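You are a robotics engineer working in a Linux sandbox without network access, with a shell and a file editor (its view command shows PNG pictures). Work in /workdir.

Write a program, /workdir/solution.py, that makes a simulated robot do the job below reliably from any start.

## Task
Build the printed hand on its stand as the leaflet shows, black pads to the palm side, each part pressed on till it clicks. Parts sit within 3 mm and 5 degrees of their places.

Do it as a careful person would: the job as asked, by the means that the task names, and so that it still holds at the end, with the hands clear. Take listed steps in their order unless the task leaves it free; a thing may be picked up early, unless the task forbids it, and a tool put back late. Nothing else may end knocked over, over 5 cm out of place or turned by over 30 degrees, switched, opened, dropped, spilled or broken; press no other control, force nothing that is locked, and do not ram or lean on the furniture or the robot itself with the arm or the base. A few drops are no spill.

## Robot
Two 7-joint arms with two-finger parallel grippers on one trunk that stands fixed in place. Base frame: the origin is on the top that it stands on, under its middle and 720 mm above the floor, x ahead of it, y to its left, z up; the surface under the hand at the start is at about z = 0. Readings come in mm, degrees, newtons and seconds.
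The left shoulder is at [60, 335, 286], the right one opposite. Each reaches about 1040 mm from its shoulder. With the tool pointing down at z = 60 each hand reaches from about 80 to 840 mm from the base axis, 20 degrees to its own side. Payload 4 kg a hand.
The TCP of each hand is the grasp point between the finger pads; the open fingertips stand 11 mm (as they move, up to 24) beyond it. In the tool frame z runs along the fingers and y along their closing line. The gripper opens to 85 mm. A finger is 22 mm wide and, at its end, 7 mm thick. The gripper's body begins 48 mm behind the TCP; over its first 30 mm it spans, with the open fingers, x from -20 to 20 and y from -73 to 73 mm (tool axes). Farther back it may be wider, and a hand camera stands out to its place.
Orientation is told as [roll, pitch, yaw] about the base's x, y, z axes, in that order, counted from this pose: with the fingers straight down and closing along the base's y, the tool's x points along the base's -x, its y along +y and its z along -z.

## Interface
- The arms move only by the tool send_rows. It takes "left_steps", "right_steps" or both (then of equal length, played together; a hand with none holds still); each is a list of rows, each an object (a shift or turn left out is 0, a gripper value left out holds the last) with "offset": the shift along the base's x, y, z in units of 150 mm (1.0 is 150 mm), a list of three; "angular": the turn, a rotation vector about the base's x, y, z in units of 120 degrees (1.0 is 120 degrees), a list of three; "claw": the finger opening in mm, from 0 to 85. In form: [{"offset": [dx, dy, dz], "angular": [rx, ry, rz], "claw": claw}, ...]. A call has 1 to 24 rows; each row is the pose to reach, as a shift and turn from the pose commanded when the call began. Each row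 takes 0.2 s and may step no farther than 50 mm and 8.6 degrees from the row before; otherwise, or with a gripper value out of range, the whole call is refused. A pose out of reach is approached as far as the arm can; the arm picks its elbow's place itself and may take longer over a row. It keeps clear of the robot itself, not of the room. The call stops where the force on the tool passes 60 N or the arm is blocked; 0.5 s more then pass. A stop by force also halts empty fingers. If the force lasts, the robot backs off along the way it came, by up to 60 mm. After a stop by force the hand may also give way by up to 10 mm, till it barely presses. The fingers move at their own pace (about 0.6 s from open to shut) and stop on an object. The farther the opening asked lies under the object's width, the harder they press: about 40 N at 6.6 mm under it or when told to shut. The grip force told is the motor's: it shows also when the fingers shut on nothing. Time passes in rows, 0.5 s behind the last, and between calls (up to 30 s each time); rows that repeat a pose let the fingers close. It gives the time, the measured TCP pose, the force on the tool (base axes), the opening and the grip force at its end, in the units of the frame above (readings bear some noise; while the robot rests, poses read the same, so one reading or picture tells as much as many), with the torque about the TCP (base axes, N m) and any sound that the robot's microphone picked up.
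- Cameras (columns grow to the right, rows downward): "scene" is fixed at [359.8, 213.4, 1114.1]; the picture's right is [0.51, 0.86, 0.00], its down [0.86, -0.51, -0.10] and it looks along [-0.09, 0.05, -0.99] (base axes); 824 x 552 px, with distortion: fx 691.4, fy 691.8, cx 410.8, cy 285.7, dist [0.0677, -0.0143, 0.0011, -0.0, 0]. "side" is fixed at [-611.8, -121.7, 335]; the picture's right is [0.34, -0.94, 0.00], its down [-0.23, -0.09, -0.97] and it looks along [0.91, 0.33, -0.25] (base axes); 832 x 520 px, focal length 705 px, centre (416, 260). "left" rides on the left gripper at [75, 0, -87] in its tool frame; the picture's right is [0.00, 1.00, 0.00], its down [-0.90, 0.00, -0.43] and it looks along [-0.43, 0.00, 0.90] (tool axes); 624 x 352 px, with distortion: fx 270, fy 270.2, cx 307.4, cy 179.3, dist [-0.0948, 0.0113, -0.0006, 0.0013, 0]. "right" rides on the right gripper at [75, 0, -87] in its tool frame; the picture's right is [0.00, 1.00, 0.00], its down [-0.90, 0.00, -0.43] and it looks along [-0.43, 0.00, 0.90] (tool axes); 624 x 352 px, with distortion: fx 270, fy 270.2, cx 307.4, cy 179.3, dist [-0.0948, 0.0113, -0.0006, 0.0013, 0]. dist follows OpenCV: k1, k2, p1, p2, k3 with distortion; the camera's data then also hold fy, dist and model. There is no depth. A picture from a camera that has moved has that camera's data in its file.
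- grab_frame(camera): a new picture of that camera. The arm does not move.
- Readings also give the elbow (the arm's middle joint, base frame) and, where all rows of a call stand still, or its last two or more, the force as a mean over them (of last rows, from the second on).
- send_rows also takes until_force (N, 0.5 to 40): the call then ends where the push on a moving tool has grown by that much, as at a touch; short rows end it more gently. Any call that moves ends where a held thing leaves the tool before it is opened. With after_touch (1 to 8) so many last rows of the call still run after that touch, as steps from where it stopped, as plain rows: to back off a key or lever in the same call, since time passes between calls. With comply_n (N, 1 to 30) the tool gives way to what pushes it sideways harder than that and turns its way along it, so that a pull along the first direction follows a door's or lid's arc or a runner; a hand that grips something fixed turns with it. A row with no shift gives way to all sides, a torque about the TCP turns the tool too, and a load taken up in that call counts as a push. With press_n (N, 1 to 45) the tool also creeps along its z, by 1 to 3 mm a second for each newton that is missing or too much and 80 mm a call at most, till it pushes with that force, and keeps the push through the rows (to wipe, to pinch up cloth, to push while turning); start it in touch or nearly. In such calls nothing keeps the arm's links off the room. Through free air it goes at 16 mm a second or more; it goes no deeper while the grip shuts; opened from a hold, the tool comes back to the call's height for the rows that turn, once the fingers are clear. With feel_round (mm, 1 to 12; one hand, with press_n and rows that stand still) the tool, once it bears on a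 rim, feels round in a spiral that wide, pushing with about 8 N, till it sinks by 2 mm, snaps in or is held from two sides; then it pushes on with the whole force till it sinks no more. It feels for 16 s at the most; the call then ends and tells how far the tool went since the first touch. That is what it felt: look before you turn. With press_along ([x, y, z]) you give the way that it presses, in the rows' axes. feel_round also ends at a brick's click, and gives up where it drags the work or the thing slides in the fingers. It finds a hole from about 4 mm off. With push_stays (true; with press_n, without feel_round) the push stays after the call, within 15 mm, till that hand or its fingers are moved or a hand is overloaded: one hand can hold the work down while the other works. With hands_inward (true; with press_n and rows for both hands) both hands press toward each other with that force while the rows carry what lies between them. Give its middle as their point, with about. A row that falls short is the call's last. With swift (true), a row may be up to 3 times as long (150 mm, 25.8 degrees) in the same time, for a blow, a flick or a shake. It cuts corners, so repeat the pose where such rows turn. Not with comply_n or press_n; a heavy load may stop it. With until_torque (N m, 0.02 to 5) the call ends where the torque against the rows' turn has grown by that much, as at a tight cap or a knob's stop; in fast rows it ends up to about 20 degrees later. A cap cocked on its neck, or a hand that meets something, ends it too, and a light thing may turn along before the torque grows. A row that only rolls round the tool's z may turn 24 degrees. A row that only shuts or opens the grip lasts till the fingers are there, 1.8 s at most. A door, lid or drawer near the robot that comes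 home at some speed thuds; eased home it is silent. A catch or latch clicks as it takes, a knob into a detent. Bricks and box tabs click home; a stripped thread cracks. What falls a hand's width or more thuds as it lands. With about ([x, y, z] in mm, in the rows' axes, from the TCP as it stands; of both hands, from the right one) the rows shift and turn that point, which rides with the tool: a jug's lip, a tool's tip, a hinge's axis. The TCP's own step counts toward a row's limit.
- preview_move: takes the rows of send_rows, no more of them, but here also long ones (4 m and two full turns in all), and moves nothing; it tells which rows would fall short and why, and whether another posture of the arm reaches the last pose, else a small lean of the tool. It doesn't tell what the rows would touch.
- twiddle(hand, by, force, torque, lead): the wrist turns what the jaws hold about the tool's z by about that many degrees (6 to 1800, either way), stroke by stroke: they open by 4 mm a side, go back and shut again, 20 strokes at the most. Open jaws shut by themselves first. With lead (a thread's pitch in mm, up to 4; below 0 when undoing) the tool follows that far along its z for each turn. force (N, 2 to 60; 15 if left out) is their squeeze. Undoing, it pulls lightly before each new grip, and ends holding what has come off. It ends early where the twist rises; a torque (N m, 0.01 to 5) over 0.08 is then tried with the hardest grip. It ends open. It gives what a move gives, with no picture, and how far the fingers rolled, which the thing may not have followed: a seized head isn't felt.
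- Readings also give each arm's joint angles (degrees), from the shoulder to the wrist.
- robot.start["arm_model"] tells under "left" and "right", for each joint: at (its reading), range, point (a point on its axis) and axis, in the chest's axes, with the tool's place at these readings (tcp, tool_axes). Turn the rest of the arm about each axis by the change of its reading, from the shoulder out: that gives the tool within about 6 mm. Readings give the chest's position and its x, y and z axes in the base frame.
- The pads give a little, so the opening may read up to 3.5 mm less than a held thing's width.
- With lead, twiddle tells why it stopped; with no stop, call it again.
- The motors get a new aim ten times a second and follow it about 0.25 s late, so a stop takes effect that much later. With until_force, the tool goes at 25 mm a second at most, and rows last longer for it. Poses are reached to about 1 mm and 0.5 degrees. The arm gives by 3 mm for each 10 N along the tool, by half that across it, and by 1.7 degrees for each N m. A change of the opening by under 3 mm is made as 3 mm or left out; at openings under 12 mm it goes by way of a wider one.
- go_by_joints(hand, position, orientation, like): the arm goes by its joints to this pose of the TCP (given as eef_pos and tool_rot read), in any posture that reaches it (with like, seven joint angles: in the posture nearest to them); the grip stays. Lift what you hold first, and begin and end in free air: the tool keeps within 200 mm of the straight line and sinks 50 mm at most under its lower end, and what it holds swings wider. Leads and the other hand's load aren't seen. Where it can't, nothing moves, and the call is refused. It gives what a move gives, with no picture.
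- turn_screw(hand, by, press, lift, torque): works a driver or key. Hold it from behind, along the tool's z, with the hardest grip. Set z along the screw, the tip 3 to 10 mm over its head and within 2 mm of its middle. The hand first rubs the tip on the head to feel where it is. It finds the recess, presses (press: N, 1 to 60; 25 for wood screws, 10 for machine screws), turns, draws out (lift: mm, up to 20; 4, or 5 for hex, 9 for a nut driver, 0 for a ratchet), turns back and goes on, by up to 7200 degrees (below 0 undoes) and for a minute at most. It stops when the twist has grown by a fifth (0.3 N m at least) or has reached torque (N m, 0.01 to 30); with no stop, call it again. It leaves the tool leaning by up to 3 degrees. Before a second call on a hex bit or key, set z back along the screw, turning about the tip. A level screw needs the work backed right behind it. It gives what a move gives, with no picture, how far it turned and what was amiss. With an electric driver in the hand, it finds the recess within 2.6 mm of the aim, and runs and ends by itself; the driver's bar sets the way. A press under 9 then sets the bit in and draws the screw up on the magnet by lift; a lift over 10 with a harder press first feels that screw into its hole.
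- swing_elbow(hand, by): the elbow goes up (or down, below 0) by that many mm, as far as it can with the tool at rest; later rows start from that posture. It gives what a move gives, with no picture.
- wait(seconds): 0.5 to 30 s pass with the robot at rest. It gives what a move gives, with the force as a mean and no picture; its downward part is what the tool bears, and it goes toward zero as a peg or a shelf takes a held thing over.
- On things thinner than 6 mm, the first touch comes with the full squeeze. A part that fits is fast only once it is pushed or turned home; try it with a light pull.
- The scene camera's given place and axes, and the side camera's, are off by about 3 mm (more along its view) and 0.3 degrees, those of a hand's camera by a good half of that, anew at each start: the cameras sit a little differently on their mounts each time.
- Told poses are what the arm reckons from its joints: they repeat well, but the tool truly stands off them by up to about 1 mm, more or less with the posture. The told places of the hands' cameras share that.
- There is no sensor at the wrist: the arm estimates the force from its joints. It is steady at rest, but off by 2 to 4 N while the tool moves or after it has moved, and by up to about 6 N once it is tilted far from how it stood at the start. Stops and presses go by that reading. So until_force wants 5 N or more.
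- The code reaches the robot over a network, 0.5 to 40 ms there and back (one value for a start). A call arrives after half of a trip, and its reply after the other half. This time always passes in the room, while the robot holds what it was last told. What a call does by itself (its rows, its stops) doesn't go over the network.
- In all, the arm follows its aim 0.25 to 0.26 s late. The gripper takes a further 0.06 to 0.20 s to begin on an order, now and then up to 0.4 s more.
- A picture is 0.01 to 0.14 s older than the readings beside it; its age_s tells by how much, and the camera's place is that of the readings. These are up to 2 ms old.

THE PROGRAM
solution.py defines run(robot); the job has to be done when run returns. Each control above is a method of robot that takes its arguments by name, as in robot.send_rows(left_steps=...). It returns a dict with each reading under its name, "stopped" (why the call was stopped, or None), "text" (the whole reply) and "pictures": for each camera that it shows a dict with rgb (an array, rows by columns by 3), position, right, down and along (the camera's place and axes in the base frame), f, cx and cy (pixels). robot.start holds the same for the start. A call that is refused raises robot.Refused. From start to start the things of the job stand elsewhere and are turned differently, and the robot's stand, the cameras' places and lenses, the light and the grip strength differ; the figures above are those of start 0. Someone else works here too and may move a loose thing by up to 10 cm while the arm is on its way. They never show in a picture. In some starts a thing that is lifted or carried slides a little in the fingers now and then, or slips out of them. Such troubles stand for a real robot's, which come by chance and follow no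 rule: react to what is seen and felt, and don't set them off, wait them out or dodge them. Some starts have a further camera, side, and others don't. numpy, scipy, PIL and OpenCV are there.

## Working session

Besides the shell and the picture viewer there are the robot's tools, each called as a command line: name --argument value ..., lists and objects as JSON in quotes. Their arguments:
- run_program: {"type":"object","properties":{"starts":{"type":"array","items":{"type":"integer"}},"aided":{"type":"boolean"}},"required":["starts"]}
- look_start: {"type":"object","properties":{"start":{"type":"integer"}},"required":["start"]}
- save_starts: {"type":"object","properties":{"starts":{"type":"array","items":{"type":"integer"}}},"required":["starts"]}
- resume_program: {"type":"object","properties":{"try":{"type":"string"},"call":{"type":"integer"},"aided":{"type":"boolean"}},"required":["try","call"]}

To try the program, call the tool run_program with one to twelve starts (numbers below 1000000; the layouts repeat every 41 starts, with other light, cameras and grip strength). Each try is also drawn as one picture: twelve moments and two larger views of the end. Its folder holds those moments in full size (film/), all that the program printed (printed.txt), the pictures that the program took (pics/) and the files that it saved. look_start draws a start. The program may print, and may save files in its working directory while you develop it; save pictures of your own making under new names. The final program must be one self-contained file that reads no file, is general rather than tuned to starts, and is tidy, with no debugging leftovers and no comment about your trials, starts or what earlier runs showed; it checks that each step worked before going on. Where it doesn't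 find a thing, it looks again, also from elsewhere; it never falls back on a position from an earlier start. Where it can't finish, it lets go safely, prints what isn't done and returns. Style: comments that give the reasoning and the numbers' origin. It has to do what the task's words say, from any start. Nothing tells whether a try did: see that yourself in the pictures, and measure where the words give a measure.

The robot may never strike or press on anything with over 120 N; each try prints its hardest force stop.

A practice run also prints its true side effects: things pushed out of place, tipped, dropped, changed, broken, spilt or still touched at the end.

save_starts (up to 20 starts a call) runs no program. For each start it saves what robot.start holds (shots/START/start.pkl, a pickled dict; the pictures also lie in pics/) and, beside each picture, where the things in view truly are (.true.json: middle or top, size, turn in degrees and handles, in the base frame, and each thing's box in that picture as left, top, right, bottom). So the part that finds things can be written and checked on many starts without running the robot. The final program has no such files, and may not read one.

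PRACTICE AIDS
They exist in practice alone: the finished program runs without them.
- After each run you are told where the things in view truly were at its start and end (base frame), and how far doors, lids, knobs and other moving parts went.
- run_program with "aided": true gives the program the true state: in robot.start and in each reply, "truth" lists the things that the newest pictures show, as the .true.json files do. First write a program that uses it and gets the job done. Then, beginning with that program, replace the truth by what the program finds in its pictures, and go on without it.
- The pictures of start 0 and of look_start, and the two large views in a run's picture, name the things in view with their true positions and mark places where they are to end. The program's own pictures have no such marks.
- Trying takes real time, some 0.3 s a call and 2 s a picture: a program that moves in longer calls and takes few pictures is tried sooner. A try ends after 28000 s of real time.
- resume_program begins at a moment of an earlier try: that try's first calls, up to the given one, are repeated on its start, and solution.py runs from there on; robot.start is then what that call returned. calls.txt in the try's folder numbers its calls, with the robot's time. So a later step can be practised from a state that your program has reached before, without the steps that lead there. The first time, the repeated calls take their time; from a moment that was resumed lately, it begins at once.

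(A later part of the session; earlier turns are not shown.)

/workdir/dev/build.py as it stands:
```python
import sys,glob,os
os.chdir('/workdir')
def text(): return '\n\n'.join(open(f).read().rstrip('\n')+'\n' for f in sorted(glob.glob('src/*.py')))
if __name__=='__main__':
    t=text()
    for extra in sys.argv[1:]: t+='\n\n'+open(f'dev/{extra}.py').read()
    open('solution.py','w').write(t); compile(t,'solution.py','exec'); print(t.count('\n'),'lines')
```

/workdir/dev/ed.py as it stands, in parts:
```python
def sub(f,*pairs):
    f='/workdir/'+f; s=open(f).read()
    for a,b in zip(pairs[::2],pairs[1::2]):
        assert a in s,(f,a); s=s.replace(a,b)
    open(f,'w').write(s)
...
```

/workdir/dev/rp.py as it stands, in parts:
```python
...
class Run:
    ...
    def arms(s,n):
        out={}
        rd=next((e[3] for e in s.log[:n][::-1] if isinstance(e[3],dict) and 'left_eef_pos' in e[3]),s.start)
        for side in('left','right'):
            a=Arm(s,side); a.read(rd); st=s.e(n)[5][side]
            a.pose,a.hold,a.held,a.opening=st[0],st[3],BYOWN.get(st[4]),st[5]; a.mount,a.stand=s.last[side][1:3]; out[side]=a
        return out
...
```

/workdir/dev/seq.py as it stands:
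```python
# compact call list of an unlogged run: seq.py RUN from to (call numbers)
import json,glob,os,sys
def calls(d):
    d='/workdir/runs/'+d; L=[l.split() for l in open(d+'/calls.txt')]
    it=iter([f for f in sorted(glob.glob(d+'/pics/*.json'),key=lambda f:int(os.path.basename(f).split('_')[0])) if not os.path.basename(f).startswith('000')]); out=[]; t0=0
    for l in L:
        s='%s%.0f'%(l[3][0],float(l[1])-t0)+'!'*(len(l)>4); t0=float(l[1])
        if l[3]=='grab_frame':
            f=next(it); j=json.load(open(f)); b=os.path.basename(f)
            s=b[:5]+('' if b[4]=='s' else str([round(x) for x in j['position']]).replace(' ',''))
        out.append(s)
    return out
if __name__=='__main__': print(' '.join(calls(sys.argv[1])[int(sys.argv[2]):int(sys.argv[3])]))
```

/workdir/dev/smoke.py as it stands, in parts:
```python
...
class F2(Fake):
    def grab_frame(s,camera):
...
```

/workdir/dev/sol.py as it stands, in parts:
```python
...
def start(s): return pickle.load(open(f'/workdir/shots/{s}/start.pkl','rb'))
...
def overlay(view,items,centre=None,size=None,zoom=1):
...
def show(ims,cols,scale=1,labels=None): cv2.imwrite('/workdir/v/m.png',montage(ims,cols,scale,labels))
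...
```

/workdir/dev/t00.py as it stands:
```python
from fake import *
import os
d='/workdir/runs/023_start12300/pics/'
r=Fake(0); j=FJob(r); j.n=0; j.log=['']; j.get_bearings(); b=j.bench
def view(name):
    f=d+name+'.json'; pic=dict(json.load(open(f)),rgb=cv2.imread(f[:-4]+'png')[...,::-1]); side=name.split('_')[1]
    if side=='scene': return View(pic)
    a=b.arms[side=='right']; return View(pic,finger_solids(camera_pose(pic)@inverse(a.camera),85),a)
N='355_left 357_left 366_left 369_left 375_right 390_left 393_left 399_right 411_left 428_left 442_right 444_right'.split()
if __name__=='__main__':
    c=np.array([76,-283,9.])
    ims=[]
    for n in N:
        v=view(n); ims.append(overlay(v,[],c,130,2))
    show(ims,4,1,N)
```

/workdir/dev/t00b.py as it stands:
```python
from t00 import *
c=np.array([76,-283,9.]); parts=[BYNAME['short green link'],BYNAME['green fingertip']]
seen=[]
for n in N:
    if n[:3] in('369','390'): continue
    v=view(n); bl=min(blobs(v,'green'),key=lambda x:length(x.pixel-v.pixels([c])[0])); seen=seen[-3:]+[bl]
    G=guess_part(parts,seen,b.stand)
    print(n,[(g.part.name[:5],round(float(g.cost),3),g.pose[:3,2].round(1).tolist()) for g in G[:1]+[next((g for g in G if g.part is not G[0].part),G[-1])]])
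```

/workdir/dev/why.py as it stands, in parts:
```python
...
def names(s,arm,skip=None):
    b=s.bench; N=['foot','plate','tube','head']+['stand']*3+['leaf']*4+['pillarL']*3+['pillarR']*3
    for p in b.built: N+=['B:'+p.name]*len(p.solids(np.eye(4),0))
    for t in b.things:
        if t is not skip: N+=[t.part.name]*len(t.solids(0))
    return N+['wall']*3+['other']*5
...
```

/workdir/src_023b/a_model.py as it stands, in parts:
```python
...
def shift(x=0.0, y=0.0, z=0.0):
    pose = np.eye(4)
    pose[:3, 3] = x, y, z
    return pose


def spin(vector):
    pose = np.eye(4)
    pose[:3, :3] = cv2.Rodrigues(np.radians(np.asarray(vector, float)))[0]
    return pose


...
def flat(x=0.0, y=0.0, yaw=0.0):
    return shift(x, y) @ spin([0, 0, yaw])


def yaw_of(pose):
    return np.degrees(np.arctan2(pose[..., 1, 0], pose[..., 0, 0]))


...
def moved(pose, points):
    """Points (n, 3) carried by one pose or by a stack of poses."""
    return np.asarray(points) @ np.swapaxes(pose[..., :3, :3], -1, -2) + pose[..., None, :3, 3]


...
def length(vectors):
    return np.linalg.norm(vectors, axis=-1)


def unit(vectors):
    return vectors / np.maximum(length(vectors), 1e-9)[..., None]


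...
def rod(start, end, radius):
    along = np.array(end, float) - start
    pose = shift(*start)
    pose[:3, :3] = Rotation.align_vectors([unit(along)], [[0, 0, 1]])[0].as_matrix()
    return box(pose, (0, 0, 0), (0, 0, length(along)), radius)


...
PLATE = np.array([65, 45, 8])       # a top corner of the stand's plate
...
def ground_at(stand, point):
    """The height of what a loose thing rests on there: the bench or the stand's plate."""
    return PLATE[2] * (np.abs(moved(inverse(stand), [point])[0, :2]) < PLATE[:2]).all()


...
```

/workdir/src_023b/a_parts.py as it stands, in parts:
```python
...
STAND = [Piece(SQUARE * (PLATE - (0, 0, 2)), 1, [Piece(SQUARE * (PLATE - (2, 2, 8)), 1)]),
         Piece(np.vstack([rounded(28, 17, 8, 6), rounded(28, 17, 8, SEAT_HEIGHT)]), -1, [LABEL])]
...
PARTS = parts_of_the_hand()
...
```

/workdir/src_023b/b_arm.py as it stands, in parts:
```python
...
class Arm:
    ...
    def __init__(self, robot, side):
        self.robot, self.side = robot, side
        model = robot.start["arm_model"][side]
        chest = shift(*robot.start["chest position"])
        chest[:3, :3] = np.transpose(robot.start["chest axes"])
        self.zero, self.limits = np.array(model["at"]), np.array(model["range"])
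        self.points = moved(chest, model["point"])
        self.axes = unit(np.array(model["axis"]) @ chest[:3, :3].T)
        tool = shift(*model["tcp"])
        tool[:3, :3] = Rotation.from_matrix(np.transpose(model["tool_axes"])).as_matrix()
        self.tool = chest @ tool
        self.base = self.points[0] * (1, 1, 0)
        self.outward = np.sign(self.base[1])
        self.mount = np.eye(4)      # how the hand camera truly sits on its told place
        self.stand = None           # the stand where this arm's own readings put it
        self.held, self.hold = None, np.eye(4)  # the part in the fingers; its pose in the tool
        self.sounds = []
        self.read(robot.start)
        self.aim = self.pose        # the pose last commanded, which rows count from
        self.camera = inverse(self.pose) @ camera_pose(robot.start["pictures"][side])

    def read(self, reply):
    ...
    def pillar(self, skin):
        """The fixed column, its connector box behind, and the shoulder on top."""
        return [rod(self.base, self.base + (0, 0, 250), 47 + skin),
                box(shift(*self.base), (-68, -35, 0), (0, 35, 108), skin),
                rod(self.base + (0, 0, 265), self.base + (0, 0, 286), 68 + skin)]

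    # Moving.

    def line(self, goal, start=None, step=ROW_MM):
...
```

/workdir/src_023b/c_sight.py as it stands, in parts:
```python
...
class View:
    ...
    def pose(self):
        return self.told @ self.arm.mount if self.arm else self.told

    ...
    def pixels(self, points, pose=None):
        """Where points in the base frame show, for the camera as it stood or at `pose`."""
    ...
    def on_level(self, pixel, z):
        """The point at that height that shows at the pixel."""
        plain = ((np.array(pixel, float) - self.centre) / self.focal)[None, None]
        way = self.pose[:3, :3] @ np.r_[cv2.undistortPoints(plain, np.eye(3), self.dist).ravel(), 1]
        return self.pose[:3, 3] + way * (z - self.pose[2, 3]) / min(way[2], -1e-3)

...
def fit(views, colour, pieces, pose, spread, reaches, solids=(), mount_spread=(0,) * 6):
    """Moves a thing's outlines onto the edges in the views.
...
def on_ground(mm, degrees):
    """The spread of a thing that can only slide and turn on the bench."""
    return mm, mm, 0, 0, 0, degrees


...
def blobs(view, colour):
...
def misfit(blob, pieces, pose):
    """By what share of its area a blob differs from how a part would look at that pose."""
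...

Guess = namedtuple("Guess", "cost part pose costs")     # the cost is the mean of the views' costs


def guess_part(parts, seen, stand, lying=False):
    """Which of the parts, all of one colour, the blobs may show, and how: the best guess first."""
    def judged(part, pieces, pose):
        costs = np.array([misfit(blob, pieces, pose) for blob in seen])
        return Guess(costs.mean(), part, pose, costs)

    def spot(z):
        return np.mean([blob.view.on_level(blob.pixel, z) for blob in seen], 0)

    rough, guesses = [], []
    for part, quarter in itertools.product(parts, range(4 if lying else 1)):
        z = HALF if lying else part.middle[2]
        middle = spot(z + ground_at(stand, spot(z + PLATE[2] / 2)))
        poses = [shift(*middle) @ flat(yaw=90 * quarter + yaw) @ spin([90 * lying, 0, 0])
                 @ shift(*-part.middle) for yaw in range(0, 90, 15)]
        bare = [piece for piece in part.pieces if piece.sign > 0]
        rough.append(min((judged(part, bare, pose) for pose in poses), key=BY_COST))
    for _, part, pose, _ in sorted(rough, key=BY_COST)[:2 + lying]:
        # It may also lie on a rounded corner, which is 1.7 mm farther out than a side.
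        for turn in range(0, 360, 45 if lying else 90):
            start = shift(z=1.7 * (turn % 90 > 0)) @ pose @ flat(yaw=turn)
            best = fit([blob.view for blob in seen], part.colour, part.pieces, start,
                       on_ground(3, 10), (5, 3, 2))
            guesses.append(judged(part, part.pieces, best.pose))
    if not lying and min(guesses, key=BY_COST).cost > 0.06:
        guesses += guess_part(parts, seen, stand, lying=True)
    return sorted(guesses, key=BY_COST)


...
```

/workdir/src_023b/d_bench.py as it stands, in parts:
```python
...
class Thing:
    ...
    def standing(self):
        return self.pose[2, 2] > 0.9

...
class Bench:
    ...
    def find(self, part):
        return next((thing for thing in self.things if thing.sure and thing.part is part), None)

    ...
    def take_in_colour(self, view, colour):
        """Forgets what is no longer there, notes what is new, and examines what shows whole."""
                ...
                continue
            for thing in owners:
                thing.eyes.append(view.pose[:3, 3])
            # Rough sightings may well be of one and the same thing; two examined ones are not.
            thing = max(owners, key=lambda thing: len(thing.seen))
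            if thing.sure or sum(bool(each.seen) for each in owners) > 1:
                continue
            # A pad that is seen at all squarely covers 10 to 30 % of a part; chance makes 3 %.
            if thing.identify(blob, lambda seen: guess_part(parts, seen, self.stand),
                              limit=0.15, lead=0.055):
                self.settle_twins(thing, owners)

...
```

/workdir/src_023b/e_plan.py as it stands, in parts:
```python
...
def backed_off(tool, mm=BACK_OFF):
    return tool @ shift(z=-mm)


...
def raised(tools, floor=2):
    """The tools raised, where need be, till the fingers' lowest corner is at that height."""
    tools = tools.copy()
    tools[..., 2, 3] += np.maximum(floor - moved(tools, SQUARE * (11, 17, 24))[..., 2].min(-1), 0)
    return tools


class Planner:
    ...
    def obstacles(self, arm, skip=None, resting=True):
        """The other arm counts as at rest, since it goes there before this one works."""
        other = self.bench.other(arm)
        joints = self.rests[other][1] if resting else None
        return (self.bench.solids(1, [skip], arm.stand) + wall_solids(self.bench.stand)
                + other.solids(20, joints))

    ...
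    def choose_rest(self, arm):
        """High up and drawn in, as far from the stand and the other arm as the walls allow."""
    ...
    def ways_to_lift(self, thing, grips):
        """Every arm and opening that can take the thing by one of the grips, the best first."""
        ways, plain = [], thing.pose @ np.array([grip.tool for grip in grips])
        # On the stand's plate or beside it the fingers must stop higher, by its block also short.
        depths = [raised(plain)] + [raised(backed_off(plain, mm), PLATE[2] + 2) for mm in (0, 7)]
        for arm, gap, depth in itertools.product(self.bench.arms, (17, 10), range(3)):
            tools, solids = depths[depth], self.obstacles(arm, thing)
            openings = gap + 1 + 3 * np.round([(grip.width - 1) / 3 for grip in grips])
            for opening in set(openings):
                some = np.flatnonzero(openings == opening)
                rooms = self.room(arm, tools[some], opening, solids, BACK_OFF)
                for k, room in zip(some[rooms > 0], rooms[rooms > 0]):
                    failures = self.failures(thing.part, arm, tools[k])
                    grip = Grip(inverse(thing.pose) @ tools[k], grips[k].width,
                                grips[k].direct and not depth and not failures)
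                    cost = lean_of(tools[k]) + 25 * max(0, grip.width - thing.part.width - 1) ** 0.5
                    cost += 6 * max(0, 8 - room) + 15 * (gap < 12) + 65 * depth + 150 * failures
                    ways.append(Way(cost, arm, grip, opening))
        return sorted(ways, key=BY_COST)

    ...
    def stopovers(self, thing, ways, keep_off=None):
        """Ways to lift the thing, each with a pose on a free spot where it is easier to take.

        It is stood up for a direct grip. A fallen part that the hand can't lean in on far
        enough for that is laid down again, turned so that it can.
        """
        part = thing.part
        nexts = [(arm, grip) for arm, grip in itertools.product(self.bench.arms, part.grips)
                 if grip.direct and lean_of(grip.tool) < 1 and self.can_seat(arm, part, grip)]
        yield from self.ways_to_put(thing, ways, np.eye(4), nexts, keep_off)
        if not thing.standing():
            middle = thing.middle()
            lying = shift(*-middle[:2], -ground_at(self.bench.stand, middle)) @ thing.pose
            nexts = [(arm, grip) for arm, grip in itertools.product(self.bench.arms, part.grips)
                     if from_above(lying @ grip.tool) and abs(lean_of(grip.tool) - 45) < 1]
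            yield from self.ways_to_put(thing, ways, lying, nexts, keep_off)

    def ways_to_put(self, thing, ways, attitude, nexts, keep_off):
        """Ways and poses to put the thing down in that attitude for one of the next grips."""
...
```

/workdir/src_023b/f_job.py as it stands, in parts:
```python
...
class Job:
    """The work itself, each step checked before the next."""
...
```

```bash
cd /workdir/dev && export OMP_NUM_THREADS=1 OPENBLAS_NUM_THREADS=1 && python - <<'E'
from ed import *
sub('src/b_arm.py','''        """The fixed column, its connector box behind, and the shoulder on top."""
        return [rod(self.base, self.base + (0, 0, 250), 47 + skin),
''','''        """The fixed column, its connector box behind, and the shoulder on top.

        The robot itself keeps a hand 12 mm off the column's middle, but only 3 mm off its foot.
        """
        return [rod(self.base, self.base + (0, 0, 250), 47 + 0.6 * skin),
                rod(self.base + (0, 0, 56), self.base + (0, 0, 155), 47 + 2 * skin),
''')
sub('src/e_plan.py','''        # On the stand's plate or beside it the fingers must stop higher, by its block also short.
        depths = [raised(plain)] + [raised(backed_off(plain, mm), PLATE[2] + 2) for mm in (0, 7)]
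        for arm, gap, depth in itertools.product(self.bench.arms, (17, 10), range(3)):
            tools, solids = depths[depth], self.obstacles(arm, thing)
''','''        aside = backed_off(plain, 13)
        aside[:, 2] = plain[:, 2]
        # Shallower grips, by their cost: at the stand's plate the fingers must stop higher, at a
        # column or the mast they must stop short, and by the stand's block both.
        depths = {0: raised(plain), 65: raised(plain, PLATE[2] + 2), 70: raised(aside),
                  130: raised(backed_off(plain, 7), PLATE[2] + 2)}
        for arm, gap, shallow in itertools.product(self.bench.arms, (17, 10), depths):
            tools, solids = depths[shallow], self.obstacles(arm, thing)
''','not depth and not failures','not shallow and not failures','65 * depth + 150','shallow + 150')
sub('src/c_sight.py','''def guess_part(parts, seen, stand, lying=False):
    """Which of the parts, all of one colour, the blobs may show, and how: the best guess first."""
    def judged(part, pieces, pose):
        costs''','''def guess_part(parts, seen, bench, lying=False):
    """Which of the parts, all of one colour, the blobs may show, and how: the best guess first."""
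    def judged(part, pieces, pose):
        # The peg of a link that has rolled against an arm's column can hide in its foot.
        if min(length(moved(pose, [(0, 0, part.height)]) - arm.base) for arm in bench.arms) < 45:
            pieces = pieces[:1] + pieces[1 + part.pegged:]
        costs''','ground_at(stand, spot(z + PLATE[2] / 2))','ground_at(bench.stand, spot(z + PLATE[2] / 2))',
'''        guesses += guess_part(parts, seen, stand, lying=True)''','''        lost = [part for part in parts if not bench.find(part)]
        guesses += guess_part(lost or parts, seen, bench, lying=True)''')
sub('src/d_bench.py','guess_part(parts, seen, self.stand)','guess_part(parts, seen, self)')
E
sed -i 's/guess_part(parts,seen,b.stand)/guess_part(parts,seen,b)/' t00b.py && sed -i 's/^seen=\[\]/seen=[]; b.things=[t for t in b.things if t.part is not parts[0] and (len(sys.argv)<2 or t.part is not parts[1])]/' t00b.py && sed -i 's/g.pose\[:3,2\].round(1).tolist()/g.pose[:3,2].round(1).tolist(),g.pose[:3,3].round().tolist()/' t00b.py && python t00b.py && python t00b.py both | tail -4
```

```text
355_left [('short', 0.108, [-0.1, 1.0, 0.0], [74.0, -291.0, 9.0]), ('green', 0.259, [0.0, 0.0, 1.0], [76.0, -271.0, 0.0])]
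357_left [('short', 0.134, [-0.2, 1.0, 0.0], [76.0, -292.0, 9.0]), ('green', 0.231, [0.0, 0.0, 1.0], [73.0, -273.0, 0.0])]
366_left [('short', 0.125, [0.1, -1.0, 0.0], [71.0, -260.0, 9.0]), ('green', 0.226, [0.0, 0.0, 1.0], [73.0, -273.0, -0.0])]
375_right [('short', 0.131, [0.1, -1.0, 0.0], [71.0, -260.0, 10.0]), ('green', 0.252, [0.0, 0.0, 1.0], [74.0, -276.0, -0.0])]
393_left [('short', 0.17, [0.2, -1.0, 0.0], [71.0, -259.0, 10.0]), ('green', 0.271, [0.0, 0.0, 1.0], [74.0, -275.0, -0.0])]
399_right [('short', 0.252, [0.3, -1.0, 0.0], [72.0, -259.0, 10.0]), ('green', 0.389, [0.0, 0.0, 1.0], [78.0, -273.0, 0.0])]
411_left [('short', 0.239, [0.2, -1.0, 0.0], [74.0, -263.0, 11.0]), ('green', 0.38, [0.0, 0.0, 1.0], [78.0, -273.0, 0.0])]
428_left [('short', 0.209, [0.2, -1.0, 0.0], [71.0, -260.0, 10.0]), ('green', 0.32, [0.0, 0.0, 1.0], [74.0, -275.0, 0.0])]
442_right [('short', 0.194, [0.1, -1.0, 0.0], [72.0, -259.0, 10.0]), ('green', 0.285, [0.0, 0.0, 1.0], [75.0, -275.0, 0.0])]
444_right [('short', 0.219, [0.2, -1.0, 0.0], [71.0, -259.0, 10.0]), ('green', 0.28, [0.0, 0.0, 1.0], [74.0, -275.0, 0.0])]
411_left [('green', 0.08, [0.3, -1.0, 0.0], [74.0, -265.0, 10.0]), ('short', 0.694, [0.0, 0.0, 1.0], [79.0, -269.0, 0.0])]
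428_left [('green', 0.062, [0.1, -1.0, 0.0], [73.0, -266.0, 10.0]), ('short', 0.758, [0.0, 0.0, 1.0], [77.0, -266.0, 0.0])]
442_right [('green', 0.059, [0.2, -1.0, 0.0], [72.0, -266.0, 10.0]), ('short', 0.607, [0.0, 0.0, 1.0], [74.0, -267.0, 0.0])]
444_right [('green', 0.057, [0.2, -1.0, 0.0], [72.0, -266.0, 10.0]), ('short', 0.577, [0.0, 0.0, 1.0], [74.0, -268.0, 0.0])]
```

```bash
cd /workdir/dev && export OMP_NUM_THREADS=1 OPENBLAS_NUM_THREADS=1 && python - <<'E'
from ed import *
sub('src/c_sight.py','''    def judged(part, pieces, pose):
        # The peg of a link that has rolled against an arm's column can hide in its foot.
        if min(length(moved(pose, [(0, 0, part.height)]) - arm.base) for arm in bench.arms) < 45:
            pieces = pieces[:1] + pieces[1 + part.pegged:]
        costs = np.array([misfit(blob, pieces, pose) for blob in seen])
        return Guess(costs.mean(), part, pose, costs)

    def spot(z):
        return np.mean([blob.view.on_level(blob.pixel, z) for blob in seen], 0)

    rough, guesses = [], []
''','''    def spot(z):
        return np.mean([blob.view.on_level(blob.pixel, z) for blob in seen], 0)

    def judged(part, pieces, pose):
        pieces = [outside(column, piece, pose) for piece in pieces]
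        costs = np.array([misfit(blob, pieces, pose) for blob in seen])
        return Guess(costs.mean(), part, pose, costs)

    column = min(bench.arms, key=lambda arm: length(arm.base - spot(0))).pillar(0)[0]
    rough, guesses = [], []
''','''                       on_ground(3, 10), (5, 3, 2))
            guesses''','''                       on_ground(3, 10), (5, 3, 2), [column] * lying)
            guesses''','''Guess = namedtuple(''','''def outside(column, piece, pose):
    """The piece, cut off at an arm's column: the peg of a fallen link can hide in its foot."""
    out = (moved(pose, piece.corners) - column.pose[:3, 3]) * (1, 1, 0)
    push = unit(out) * np.maximum(column.skin - length(out), 0)[:, None]
    return piece._replace(corners=piece.corners + push @ pose[:3, :3])


Guess = namedtuple(''')
E
python t00b.py && python t00b.py both | tail -4
```

```text
355_left [('short', 0.093, [0.1, -1.0, 0.0], [73.0, -265.0, 9.0]), ('green', 0.259, [0.0, 0.0, 1.0], [76.0, -271.0, 0.0])]
357_left [('short', 0.071, [-0.1, 1.0, 0.0], [75.0, -292.0, 9.0]), ('green', 0.231, [0.0, 0.0, 1.0], [73.0, -273.0, 0.0])]
366_left [('short', 0.071, [-0.1, 1.0, 0.0], [75.0, -292.0, 9.0]), ('green', 0.226, [0.0, 0.0, 1.0], [73.0, -273.0, -0.0])]
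375_right [('short', 0.088, [0.1, -1.0, 0.0], [72.0, -263.0, 10.0]), ('green', 0.252, [0.0, 0.0, 1.0], [74.0, -276.0, -0.0])]
393_left [('short', 0.099, [-0.1, 1.0, 0.0], [75.0, -292.0, 10.0]), ('green', 0.273, [0.0, 0.0, 1.0], [74.0, -275.0, -0.0])]
399_right [('short', 0.195, [0.1, 1.0, 0.0], [76.0, -291.0, 10.0]), ('green', 0.389, [0.0, 0.0, 1.0], [78.0, -273.0, 0.0])]
411_left [('short', 0.194, [0.1, 1.0, 0.0], [76.0, -291.0, 10.0]), ('green', 0.38, [0.0, 0.0, 1.0], [78.0, -273.0, 0.0])]
428_left [('short', 0.122, [-0.1, 1.0, 0.0], [75.0, -291.0, 10.0]), ('green', 0.32, [0.0, 0.0, 1.0], [74.0, -275.0, 0.0])]
442_right [('short', 0.128, [-0.0, 1.0, 0.0], [74.0, -291.0, 10.0]), ('green', 0.285, [0.0, 0.0, 1.0], [75.0, -275.0, 0.0])]
444_right [('short', 0.105, [-0.0, 1.0, 0.0], [74.0, -292.0, 10.0]), ('green', 0.28, [0.0, 0.0, 1.0], [74.0, -275.0, 0.0])]
411_left [('green', 0.074, [0.3, -1.0, 0.0], [74.0, -265.0, 10.0]), ('short', 0.694, [0.0, 0.0, 1.0], [79.0, -269.0, 0.0])]
428_left [('green', 0.059, [0.1, -1.0, 0.0], [73.0, -266.0, 10.0]), ('short', 0.758, [0.0, 0.0, 1.0], [77.0, -266.0, 0.0])]
442_right [('green', 0.056, [0.1, -1.0, 0.0], [72.0, -266.0, 10.0]), ('short', 0.607, [0.0, 0.0, 1.0], [74.0, -267.0, 0.0])]
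444_right [('green', 0.051, [0.2, -1.0, 0.0], [72.0, -266.0, 10.0]), ('short', 0.105, [-0.0, 1.0, 0.0], [74.0, -292.0, 10.0])]
```

```bash
cd /workdir/dev && export OMP_NUM_THREADS=1 OPENBLAS_NUM_THREADS=1 && cat >> t00.py <<'E'
def calib():
    for a,names in zip(b.arms,(('016','019','022','025','028'),('033','035','038','041','044'))):
        V=[view(n+'_'+a.side) for n in names]
        best=fit(V,"white",STAND,b.stand,(8,8,0.7,0.1,0.1,2),(16,9,5,3,2,2),[s for t in b.things for s in t.solids(1)],(2,2,3,0.2,0.2,0.25))
        a.mount=best.mount; a.stand=shift(z=best.pose[2,3])@flat(*best.pose[:2,3],yaw_of(best.pose))
    return [(a.mount,a.stand) for a in b.arms]
CAL=calib()
E
cat > t00c.py <<'E'
from t00 import *
c=np.array([76,-283,9.]); part=BYNAME['short green link']; col=b.arms[1].pillar(0)[0]
V=[view(n) for n in N if n[:3] not in('369','390')]
P=shift(72.5,-265.4,9.5)@flat(yaw=12)@spin([90,0,0])@flat(yaw=180)
f=fit(V,'green',part.pieces,P,on_ground(3,10),(5,3,2),[col]); P=f.pose; print(P.round(2),f.missed)
ims=[]
for v in V:
    bl=min(blobs(v,'green'),key=lambda x:length(x.pixel-v.pixels([c])[0]))
    pcs=[outside(col,p,P) for p in part.pieces]
    print(round(float(misfit(bl,pcs,P)),3),end=' ')
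    ims.append(overlay(v,[(pcs,P,(0,0,255))],c,80,3))
for v in V[:5]:
    bl=min(blobs(v,'green'),key=lambda x:length(x.pixel-v.pixels([c])[0])); ims.append(cv2.resize(np.dstack([(bl.share*255).astype(np.uint8)]*3),(240,240)))
show(ims,5)
E
python t00c.py; python t00b.py
```

```text
[[  -0.99   -0.      0.14   74.29]
 [  -0.14   -0.     -0.99 -266.53]
 [   0.     -1.      0.      9.5 ]
 [   0.      0.      0.      1.  ]] 0.2903663500678426
0.097 0.073 0.089 0.051 0.095 0.057 0.084 0.061 0.049 0.09 355_left [('short', 0.082, [-0.1, 1.0, 0.0], [77.0, -292.0, 9.0]), ('green', 0.224, [0.0, 0.0, 1.0], [76.0, -275.0, 0.0])]
357_left [('short', 0.078, [-0.1, 1.0, 0.0], [78.0, -293.0, 9.0]), ('green', 0.219, [0.0, 0.0, 1.0], [76.0, -274.0, 0.0])]
366_left [('short', 0.074, [-0.1, 1.0, 0.0], [77.0, -293.0, 9.0]), ('green', 0.209, [0.0, 0.0, 1.0], [76.0, -276.0, 0.0])]
375_right [('short', 0.083, [0.1, -1.0, 0.0], [74.0, -265.0, 9.0]), ('green', 0.243, [0.0, 0.0, 1.0], [76.0, -276.0, 0.0])]
393_left [('short', 0.099, [-0.1, 1.0, 0.0], [77.0, -293.0, 9.0]), ('green', 0.26, [0.0, 0.0, 1.0], [76.0, -276.0, 0.0])]
399_right [('short', 0.105, [0.1, -1.0, 0.0], [74.0, -264.0, 9.0]), ('green', 0.337, [0.0, 0.0, 1.0], [76.0, -275.0, 0.0])]
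411_left [('short', 0.108, [0.1, -1.0, 0.0], [74.0, -264.0, 9.0]), ('green', 0.34, [0.0, 0.0, 1.0], [76.0, -274.0, 0.0])]
428_left [('short', 0.109, [0.2, -1.0, 0.0], [73.0, -264.0, 9.0]), ('green', 0.319, [0.0, 0.0, 1.0], [75.0, -274.0, 0.0])]
442_right [('short', 0.125, [-0.1, 1.0, 0.0], [78.0, -293.0, 9.0]), ('green', 0.283, [0.0, 0.0, 1.0], [76.0, -275.0, 0.0])]
444_right [('short', 0.103, [-0.1, 1.0, 0.0], [77.0, -293.0, 9.0]), ('green', 0.276, [0.0, 0.0, 1.0], [76.0, -276.0, 0.0])]
```

View /workdir/v/m.png

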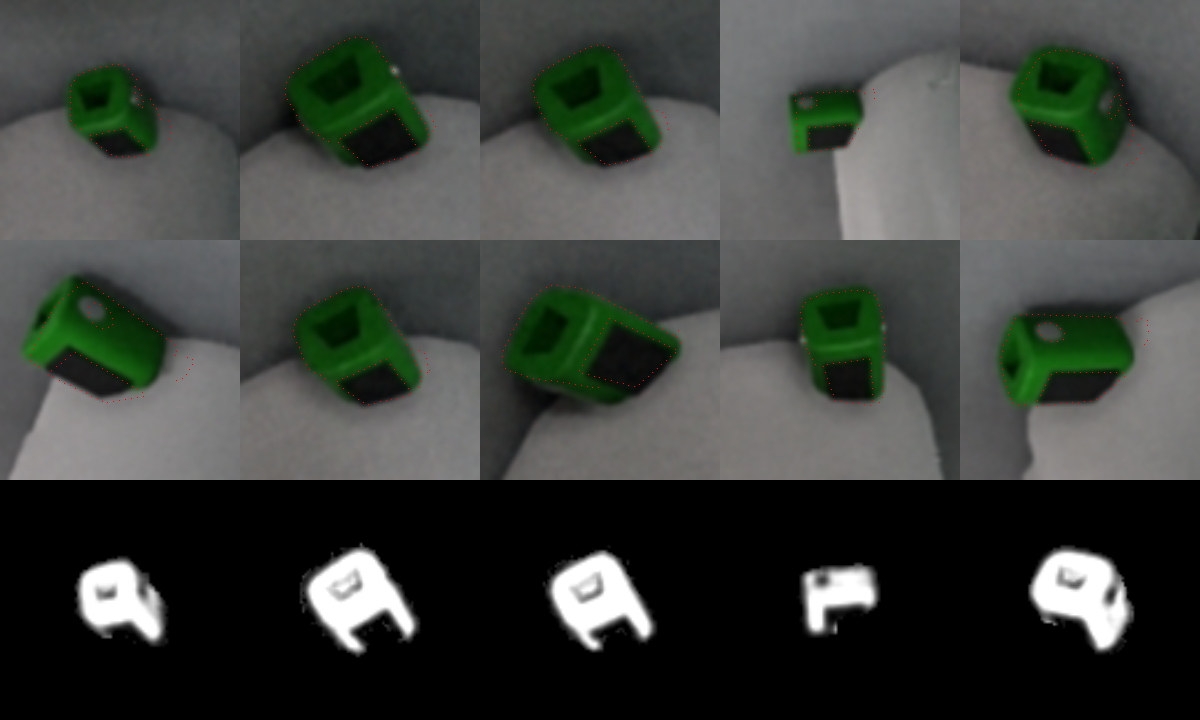

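```bash
cd /workdir/dev && export OMP_NUM_THREADS=1 OPENBLAS_NUM_THREADS=1 && cat >> t00c.py <<'E'
print(b.arms[1].base)
for R in (45,47,49,50,51,52,54):
    cc=col._replace(skin=R); P=fit(V,'green',part.pieces,P,on_ground(3,10),(5,3,2),[cc]).pose
    print(R,P[:2,3].round(1),np.round([misfit(min(blobs(v,'green'),key=lambda x:length(x.pixel-v.pixels([c])[0])),[outside(cc,p,P) for p in part.pieces],P) for v in V],3))
E
python t00c.py | tail -8
```

```text
0.097 0.073 0.089 0.051 0.095 0.057 0.084 0.061 0.049 0.09 [  59.8 -329.9    0. ]
45 [  74.3 -266.6] [0.1  0.06 0.07 0.08 0.09 0.07 0.07 0.05 0.04 0.1 ]
47 [  74.3 -266.6] [0.1  0.07 0.09 0.05 0.09 0.06 0.08 0.06 0.05 0.09]
49 [  74.3 -266.7] [0.1  0.11 0.11 0.04 0.1  0.06 0.1  0.1  0.07 0.08]
50 [  74.3 -266.7] [0.11 0.13 0.12 0.05 0.12 0.08 0.12 0.13 0.1  0.08]
51 [  74.2 -266.7] [0.11 0.14 0.13 0.05 0.13 0.08 0.13 0.14 0.12 0.08]
52 [  74.2 -266.7] [0.12 0.15 0.14 0.05 0.14 0.08 0.14 0.17 0.13 0.08]
54 [  74.2 -266.8] [0.14 0.19 0.17 0.08 0.17 0.1  0.17 0.21 0.16 0.1 ]
```

```bash
cd /workdir/dev && export OMP_NUM_THREADS=1 OPENBLAS_NUM_THREADS=1 && cat > t00d.py <<'E'
from t00 import *
part=BYNAME['short green link']; k=PARTS.index(part); b.built=PARTS[:k]
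keep=[t for t in b.things if t.part not in PARTS[:k+1]]
F=[os.path.basename(f)[:-5] for f in sorted(glob.glob(d+'*.json'),key=lambda f:int(os.path.basename(f).split('_')[0]))]
b.things=list(keep); cnt=0
for n in F:
    if int(n.split('_')[0])<352: continue
    v=view(n); b.take_in_colour(v,'green')
    new=[t for t in b.things if t not in keep]
    for t in new:
        if t.sure:
            print(n,t.part.name,len(t.eyes),t.pose[:3,2].round(1),t.pose[:3,3].round()); b.things=list(keep)
E
python t00d.py
```

```text
369_left short green link 4 [-0.  1.  0.] [  76. -293.    9.]
390_left short green link 2 [ 0.2 -1.   0. ] [  73. -265.    9.]
446_right short green link 9 [ 0.2 -1.   0. ] [  74. -265.    9.]
482_right short green link 7 [ 0.2 -1.   0. ] [  74. -265.   10.]
544_left short green link 7 [-0.  1.  0.] [  75. -293.    9.]
576_right short green link 5 [ 0.2 -1.   0. ] [  73. -264.    9.]
611_right short green link 4 [ 0.1 -1.   0. ] [  75. -263.   10.]
641_left short green link 3 [-0.1  1.   0. ] [  77. -291.    9.]
702_right short green link 8 [ 0.2 -1.   0. ] [  74. -266.    9.]
730_right short green link 4 [ 0.2 -1.   0. ] [  74. -265.    9.]
```

```bash
cd /workdir/dev && export OMP_NUM_THREADS=1 OPENBLAS_NUM_THREADS=1 && python - <<'E'
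from ed import *
sub('src/e_plan.py','''        enough for that is laid down again, turned so that it can.
        """
        part = thing.part
''','''        enough for that is laid down again, turned so that it can. So is one that is partly
        hidden in a column's foot, since its ends may have been mixed up.
        """
        part, middle = thing.part, thing.middle()
''','''        yield from self.ways_to_put(thing, ways, np.eye(4), nexts, keep_off)
        if not thing.standing():
            middle = thing.middle()
''','''        if thing.standing() or min(length(middle - arm.base) for arm in self.bench.arms) > 70:
            yield from self.ways_to_put(thing, ways, np.eye(4), nexts, keep_off)
        if not thing.standing():
''')
E
sed -i "s/\['pillarL'\]\*3+\['pillarR'\]\*3/['pillarL']*4+['pillarR']*4/" why.py
python - <<'E'
from t00 import *
import seq
C=seq.calls('023_start12300'); k=[i for i,s in enumerate(C) if s.startswith('352_')][0]; print(k,C[k-6:k+3])
print(open('/workdir/runs/023_start12300/calls.txt').read().split('\n')[k-3:k+1])
st=start(0)
keep={'arm_model':st['arm_model'],'chest position':st['chest position'],'chest axes':st['chest axes']}
def L(x):
    if isinstance(x,dict): return {a:L(c) for a,c in x.items()}
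    return np.asarray(x).tolist() if not isinstance(x,str) else x
open('/workdir/dev/res.py','w').write(f'''# ---- resume hook (practice only)
_KEEP={L(keep)!r}
_CAL={[[m.tolist(),s.tolist()] for m,s in CAL]!r}
_LEAF={b.leaflet.tolist()!r}
_N={PARTS.index(BYNAME['short green link'])}
def _bearings(j):
    b=j.bench; b.leaflet=np.array(_LEAF); b.built=PARTS[:_N]
    for a,(m,s) in zip(b.arms,_CAL): a.mount,a.stand=np.array(m),np.array(s); b.stand=a.stand
    for a in b.arms: j.plan.choose_rest(a)
    j.busy=max(b.arms,key=lambda a:length((a.pose-j.plan.rests[a][0])[:3,3]))
Job.get_bearings=_bearings
_run2=run
def run(robot):
    robot.start.update(_KEEP); robot.start['pictures']={{c:robot.grab_frame(camera=c)['pictures'][c] for c in('left','right')}}
    _run2(robot)
''')
E
cd .. && python dev/build.py hook res
```

```text
311 ['346_l[154,-172,141]', 's1', 's2', 'g5', 'g3', 's1', '352_s', 'g9', 's2']
['309 715.7 s go_by_joints', '310 718.5 s go_by_joints', '311 719.5 s send_rows', '312 719.7 s grab_frame']
1978 lines
```

resume_program --try "023_start12300" --call 311 --aided true

```text
start 12300: the program ran to its end; ended at 1206 s after 236 calls; force stops 0; side effects: none; picture: runs/026_start12300/film.png
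truly, at the start (base frame, mm): white palm middle [518.0, 511.0, 47.0], turned -157.0 degrees; long yellow link middle [209.0, -182.0, 21.0], turned -134.0 degrees; long green link middle [430.0, 159.0, 25.0], turned 125.0 degrees; long blue link middle [251.0, 248.0, 26.0], turned 81.0 degrees; long orange link middle [187.0, -37.0, 24.0], turned 19.0 degrees; red thumb link middle [437.0, 356.0, 22.0], turned 140.0 degrees; short yellow link middle [371.0, 452.0, 16.0], turned -134.0 degrees; short green link middle [123.0, 75.0, 18.0], turned -20.0 degrees; short blue link middle [291.0, 88.0, 19.0], turned 54.0 degrees; short orange link middle [223.0, -8.0, 18.0], turned 95.0 degrees; red thumb tip middle [194.0, 79.0, 15.0], turned 107.0 degrees; yellow fingertip middle [-30.0, -108.0, 12.0], turned 102.0 degrees; green fingertip middle [371.0, 367.0, 13.0], turned 154.0 degrees; blue fingertip middle [498.0, 251.0, 13.0], turned 42.0 degrees; orange fingertip middle [191.0, 166.0, 13.0], turned 18.0 degrees; leaflet middle [552.0, 79.0, 133.0], turned -139.0 degrees
truly, at the end (base frame, mm): white palm middle [285.0, 190.0, 73.0], turned -135.0 degrees; long yellow link middle [320.0, 225.0, 131.0], turned -135.0 degrees; long green link middle [303.0, 208.0, 135.0], turned -136.0 degrees; long blue link middle [287.0, 192.0, 136.0], turned -135.0 degrees; long orange link middle [270.0, 175.0, 134.0], turned -135.0 degrees; red thumb link middle [250.0, 155.0, 88.0], turned -135.0 degrees; short yellow link middle [320.0, 225.0, 157.0], turned -135.0 degrees; short green link middle [303.0, 208.0, 167.0], turned -136.0 degrees; short blue link middle [287.0, 192.0, 171.0], turned -135.0 degrees; short orange link middle [270.0, 175.0, 166.0], turned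 -135.0 degrees; red thumb tip middle [250.0, 155.0, 115.0], turned -135.0 degrees; yellow fingertip middle [320.0, 225.0, 174.0], turned -135.0 degrees; green fingertip middle [303.0, 208.0, 188.0], turned -135.0 degrees; blue fingertip middle [287.0, 192.0, 193.0], turned -134.0 degrees; orange fingertip middle [270.0, 175.0, 186.0], turned -135.0 degrees
The hand is built.
built 15 clock 1205.9 real 560 cpu 48
```

```bash
cd /workdir && python dev/build.py && head -48 runs/026_start12300/out.txt | cut -c1-170
```

```text
1882 lines
[5 729] inspect True left y7?-30,-106 g7?73,-267 b?291,89 b?496,251 sure 0+9
[7 738] inspect True left g7?73,-267 b?291,89 b?496,251 sure 1+9
[13 754] inspect True right b?291,89 b?496,251 sure 2+9
[15 761] search None 222 b?291,89 b?496,251 o7?192,172 sure 2+9
[17 765] search None 205 b?291,89 b?496,251 g7?376,370 sure 3+9
[20 771] inspect True right b?291,89 b?496,251 g7?372,367 sure 3+9
[23 788] inspect True right g7?73,-267 b?291,89 b?496,251 sure 3+9
[25 796] search None 174 g7?73,-267 b6?290,87 b7?499,251 sure 3+9
[28 808] inspect True right g6?76,-291 b6?290,87 b7?499,251 sure 3+9
[31 814] inspect True right b6?290,87 b7?499,251 sure 4+9
[31 814] survey short green link b6?290,87 b7?499,251 sure 4+9
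[37 830] recheck err[-0.4 -0.5  9. ] yaw177 tilt90/91 0.39
[39 833] recheck err[-0.1 -0.5  9.2] yaw178 tilt90/91 0.36
[41 835] lift True short green link left lean45/45 wid19 open36.0 cost163 w18.8
[44 839] measure_hold err[0.1 5.9 9.5] yaw178 tilt90/91 0.55 change [ 0.3 -0.4 -0.1] w18.8
[49 846] set_down b6?290,87 b7?499,251 g6?173,-232 sure 3+9
[54 854] inspect True left b6?290,87 b7?499,251 sure 4+9
[54 854] survey short green link b6?290,87 b7?499,251 sure 4+9
[60 875] recheck err[-0.5 -0.5 -0.2] yaw-0 tilt90/91 0.19
[62 877] recheck err[-0.6 -0.5  0.4] yaw-0 tilt90/91 0.20
[64 880] lift True short green link right lean120/30 wid19 open36.0 cost30 w18.5
[67 887] measure_hold err[-0.5 -1.3  2. ] yaw-0 tilt90/96 0.34 change [-0.1  0.1 -0. ] w18.5
[72 894] set_down b6?290,87 b7?499,251 g6?164,234 sure 3+9
[77 910] inspect True right b6?290,87 b7?499,251 sure 4+9
[77 910] survey short green link b6?290,87 b7?499,251 sure 4+9
[81 924] recheck err[-0.2 -0.5  2.3] yaw0 tilt90/91 0.25
[83 926] recheck err[ 0.  -0.5  0.3] yaw-1 tilt90/91 0.36
[86 930] lift True short green link left lean45/45 wid19 open36.0 cost45 w18.5
[89 940] measure_hold err[-0.  -0.8  0.2] yaw-1 tilt0/4 0.62 change [-0.1 -0.5 -0. ] w18.5
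[94 946] set_down b6?290,87 b7?499,250 g6?275,349 o?196,192 sure 3+9
[99 957] inspect True left b6?290,87 b7?499,250 sure 4+9
[99 957] survey short green link b6?290,87 b7?499,250 sure 4+9
[104 970] recheck err[-0.2 -1.2  0. ] yaw-1 tilt0/0 0.21
[106 972] recheck err[-0.1 -1.2  0. ] yaw-0 tilt0/0 0.11
[108 975] lift True short green link right lean0/0 wid19 open36.0 cost18 w18.8
[110 978] measure_hold err[ 0.6 -0.6 -1.1] yaw1 tilt0/0 0.28 change [-0.  -1.2 -0. ] w18.8
[113 983] touch True at [ 1.1 -0.5  6.2] F[1.4, -0.9, 1.9]
[114 986] press FEEL at [ 1.3 -0.1 -0.9] F[1.1, -1.2, 2.0]
[116 988] press_on short green link err[-1.6 -0.3  0. ] yaw1 tilt0/0
[121 996] inspect True right b7?499,250 sure 4+10
[121 996] survey short blue link b7?499,250 sure 4+10
[126 1011] recheck err[ 0.9 -0.1  0. ] yaw-1 tilt0/0 0.19
[128 1014] recheck err[ 1.2 -0.1  0. ] yaw1 tilt0/0 0.11
[130 1017] lift True short blue link left lean0/0 wid19 open36.0 cost55 w18.8
[132 1025] measure_hold err[ 1.5  1.  -1.4] yaw1 tilt1/1 0.31 change [ 0.3 -0.8 -0.3] w18.8
[135 1030] touch True at [ 1.  -0.3  6.6] F[-0.1, -1.6, -0.7]
[136 1038] press FEEL at [ 1.2  0.1 -0.4] F[0.4, -0.5, 1.1]
[138 1040] press_on short blue link err[ 0.3 -0.1 -0.1] yaw-0 tilt0/0
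```

```bash
cd /workdir/dev && export OMP_NUM_THREADS=1 OPENBLAS_NUM_THREADS=1 && (python why.py $(seq 0 40) > /workdir/v/why.txt 2>&1; python near.py $(seq 100 129) > /workdir/v/near.txt 2>&1); grep -c "built 15" /workdir/v/why.txt; cut -c1-150 /workdir/v/why.txt; cat /workdir/v/near.txt
```

```text
Still running in the background as job /tmp/bash_jobs.1000/45c4357595f6 (pid 1560).
```

```bash
cat /tmp/bash_jobs.1000/45c4357595f6/stdout | sed 's/ built 15//; s/ cpu=[0-9]*//; s/ J[0-9]*//' | cut -c1-110
```

```text
41
0 t=480 r15> r15s> r15>
1 t=559 l45s> r15> r30> l15> r15>
2 t=523 l> l30> l30s>
3 t=521 l> r15> r45> r15>
4 t=534 ls> r15> l15> l15>
5 t=617 l15s> l15> l> r15> l15> r15>
6 t=544 r20> l15> l30>
7 t=500 r30> r30> l15> r15> r15>
8 t=624 l15 l> l15> l> l15> l30>
9 t=526 l15> l15> l15> l15> l15>
10 t=558 l15 r15s> r15s> l15> r15s>
11 t=576 r15> l30> r15> l15>
12 t=526 l30> l15>
13 t=466 l15> r15> r15>
14 t=526 l15 r15> l30> r30> r15s>
15 t=583 l30> r15> l30> r45s>
16 t=532 l15 r15> l30> l15> r30>
17 t=543 l15s> r15> r15> l15>
18 t=510 l15> l15> r15> l30>
19 t=594 l> r30> l15> l45> l30>
20 t=507 r15> r15> l30>
21 t=559 l30> l> r30> l15>
22 t=638 ls> r30> l15> r30>
23 t=530 r15> r30s> l15>
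24 t=531 l15> l> l15> r45>
25 t=500 l15> r15> r15s>
26 t=737 l> r15> l15> ls> r15s> l30s> l58! l58s! r58s> r15s> l>
27 t=503 r15 l15> l15> l15>
28 t=639 l45> l15> l30> r15> l15>
29 t=611 l15 r15> l> l45(130)> r15> l15> l30>
30 t=595 l15 l30> r30> l15> l15> ls> r15>
31 t=550 r> l15s> r30> r15>
32 t=512 l15 l15> l15> l30>
33 t=526 r15> l30> l15> l30s>
34 t=544 l15 l> r15> l15> l45> l45>
35 t=557 r15> l15> l15> l30> l30> l15>
36 t=474 r15>
37 t=482 r15 l30> l15s> r15s>
38 t=457 l15> l>
39 t=567 l15> r15> r15> ls>
40 t=668 l> r30> l> l15> r15s> l15> l> l30>
ok 100 yellow fingertip M dir40 r60 ax76 cpu7  r101s(204)> r45s> r
ok 101 long green link M dir38 r61 ax69 cpu12  r101s(214)> l45> l
ok 102 short yellow link L dir-65 r58 ax66 cpu11  r65s(200)> l45s> l
ok 103 short orange link L dir-72 r56 ax40 cpu10  l120s(220)> r45> r
ok 104 short blue link M dir-45 r59 ax84 cpu9  l90s(239)> r45s> r
ok 105 long orange link R dir44 r58 ax74 cpu33  l90s(233)> l45> l
ok 106 short orange link M dir-34 r64 ax37 cpu10  l52s(207)> l45> r
ok 107 thumb tip R dir80 r61 ax6 cpu22  l137s(241)> l45s! l45s> r
ok 108 thumb link M dir-10 r61 ax62 cpu11  r15s> r111s(201)> l45> l
ok 109 short orange link R dir57 r61 ax34 cpu10  l52s(165)> l45> l
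ok 110 short green link M dir11 r60 ax28 cpu9  l116s(244)> l45s> l
ok 111 short yellow link L dir-83 r57 ax75 cpu7  l79s(174)> r45s> r
ok 112 long yellow link L dir-83 r56 ax87 cpu17  l90s(194)> l45> r
ok 113 long green link L dir-88 r62 ax60 cpu21  l52s(267)> r45> r
ok 114 long yellow link M dir96 r68 ax1 cpu7  r75> r45> r
ok 115 short green link M dir-27 r59 ax85 cpu14  l30s(130)> l90s(249)> r45> r
ok 116 long orange link L dir-53 r63 ax20 cpu12  r120(139)> l45> l
FAIL 117 thumb tip M dir112 r59 ax83 cpu1  can't be gripped where it is")
ok 118 long blue link M dir-20 r59 ax84 cpu9  r90s(280)> l45> l
ok 119 long blue link M dir46 r59 ax86 cpu10  r97s(268)> l45s> l
ok 120 long green link M dir-59 r62 ax61 cpu11  l101s(260)> r45> r
ok 121 long orange link R dir39 r69 ax10 cpu10  l45s> l45s> l
ok 122 green fingertip M dir57 r59 ax87 cpu9  r90s(206)> l45s> r
ok 123 thumb link M dir18 r60 ax79 cpu6  r101s(208)> l45> r
ok 124 green fingertip M dir-9 r61 ax49 cpu10  r111s(233)> l45s> l
ok 125 short yellow link M dir-47 r61 ax62 cpu9  l69s(216)> l45s> l
ok 126 long green link L dir-65 r59 ax69 cpu10  l79s(192)> r45> r
ok 127 short orange link L dir-76 r58 ax65 cpu10  l69s(190)> r45s> r
ok 128 short blue link R dir92 r57 ax65 cpu10  r111s(193)> r45> r
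ok 129 short orange link R dir87 r57 ax75 cpu8  r79s(177)> l45s> l
```

```bash
cd /workdir && python dev/build.py && awk 'length>100' solution.py | wc -l && cp solution.py dev/solution_027.py && rm -rf src_027 && cp -r src src_027
```

```text
1882 lines
0
```

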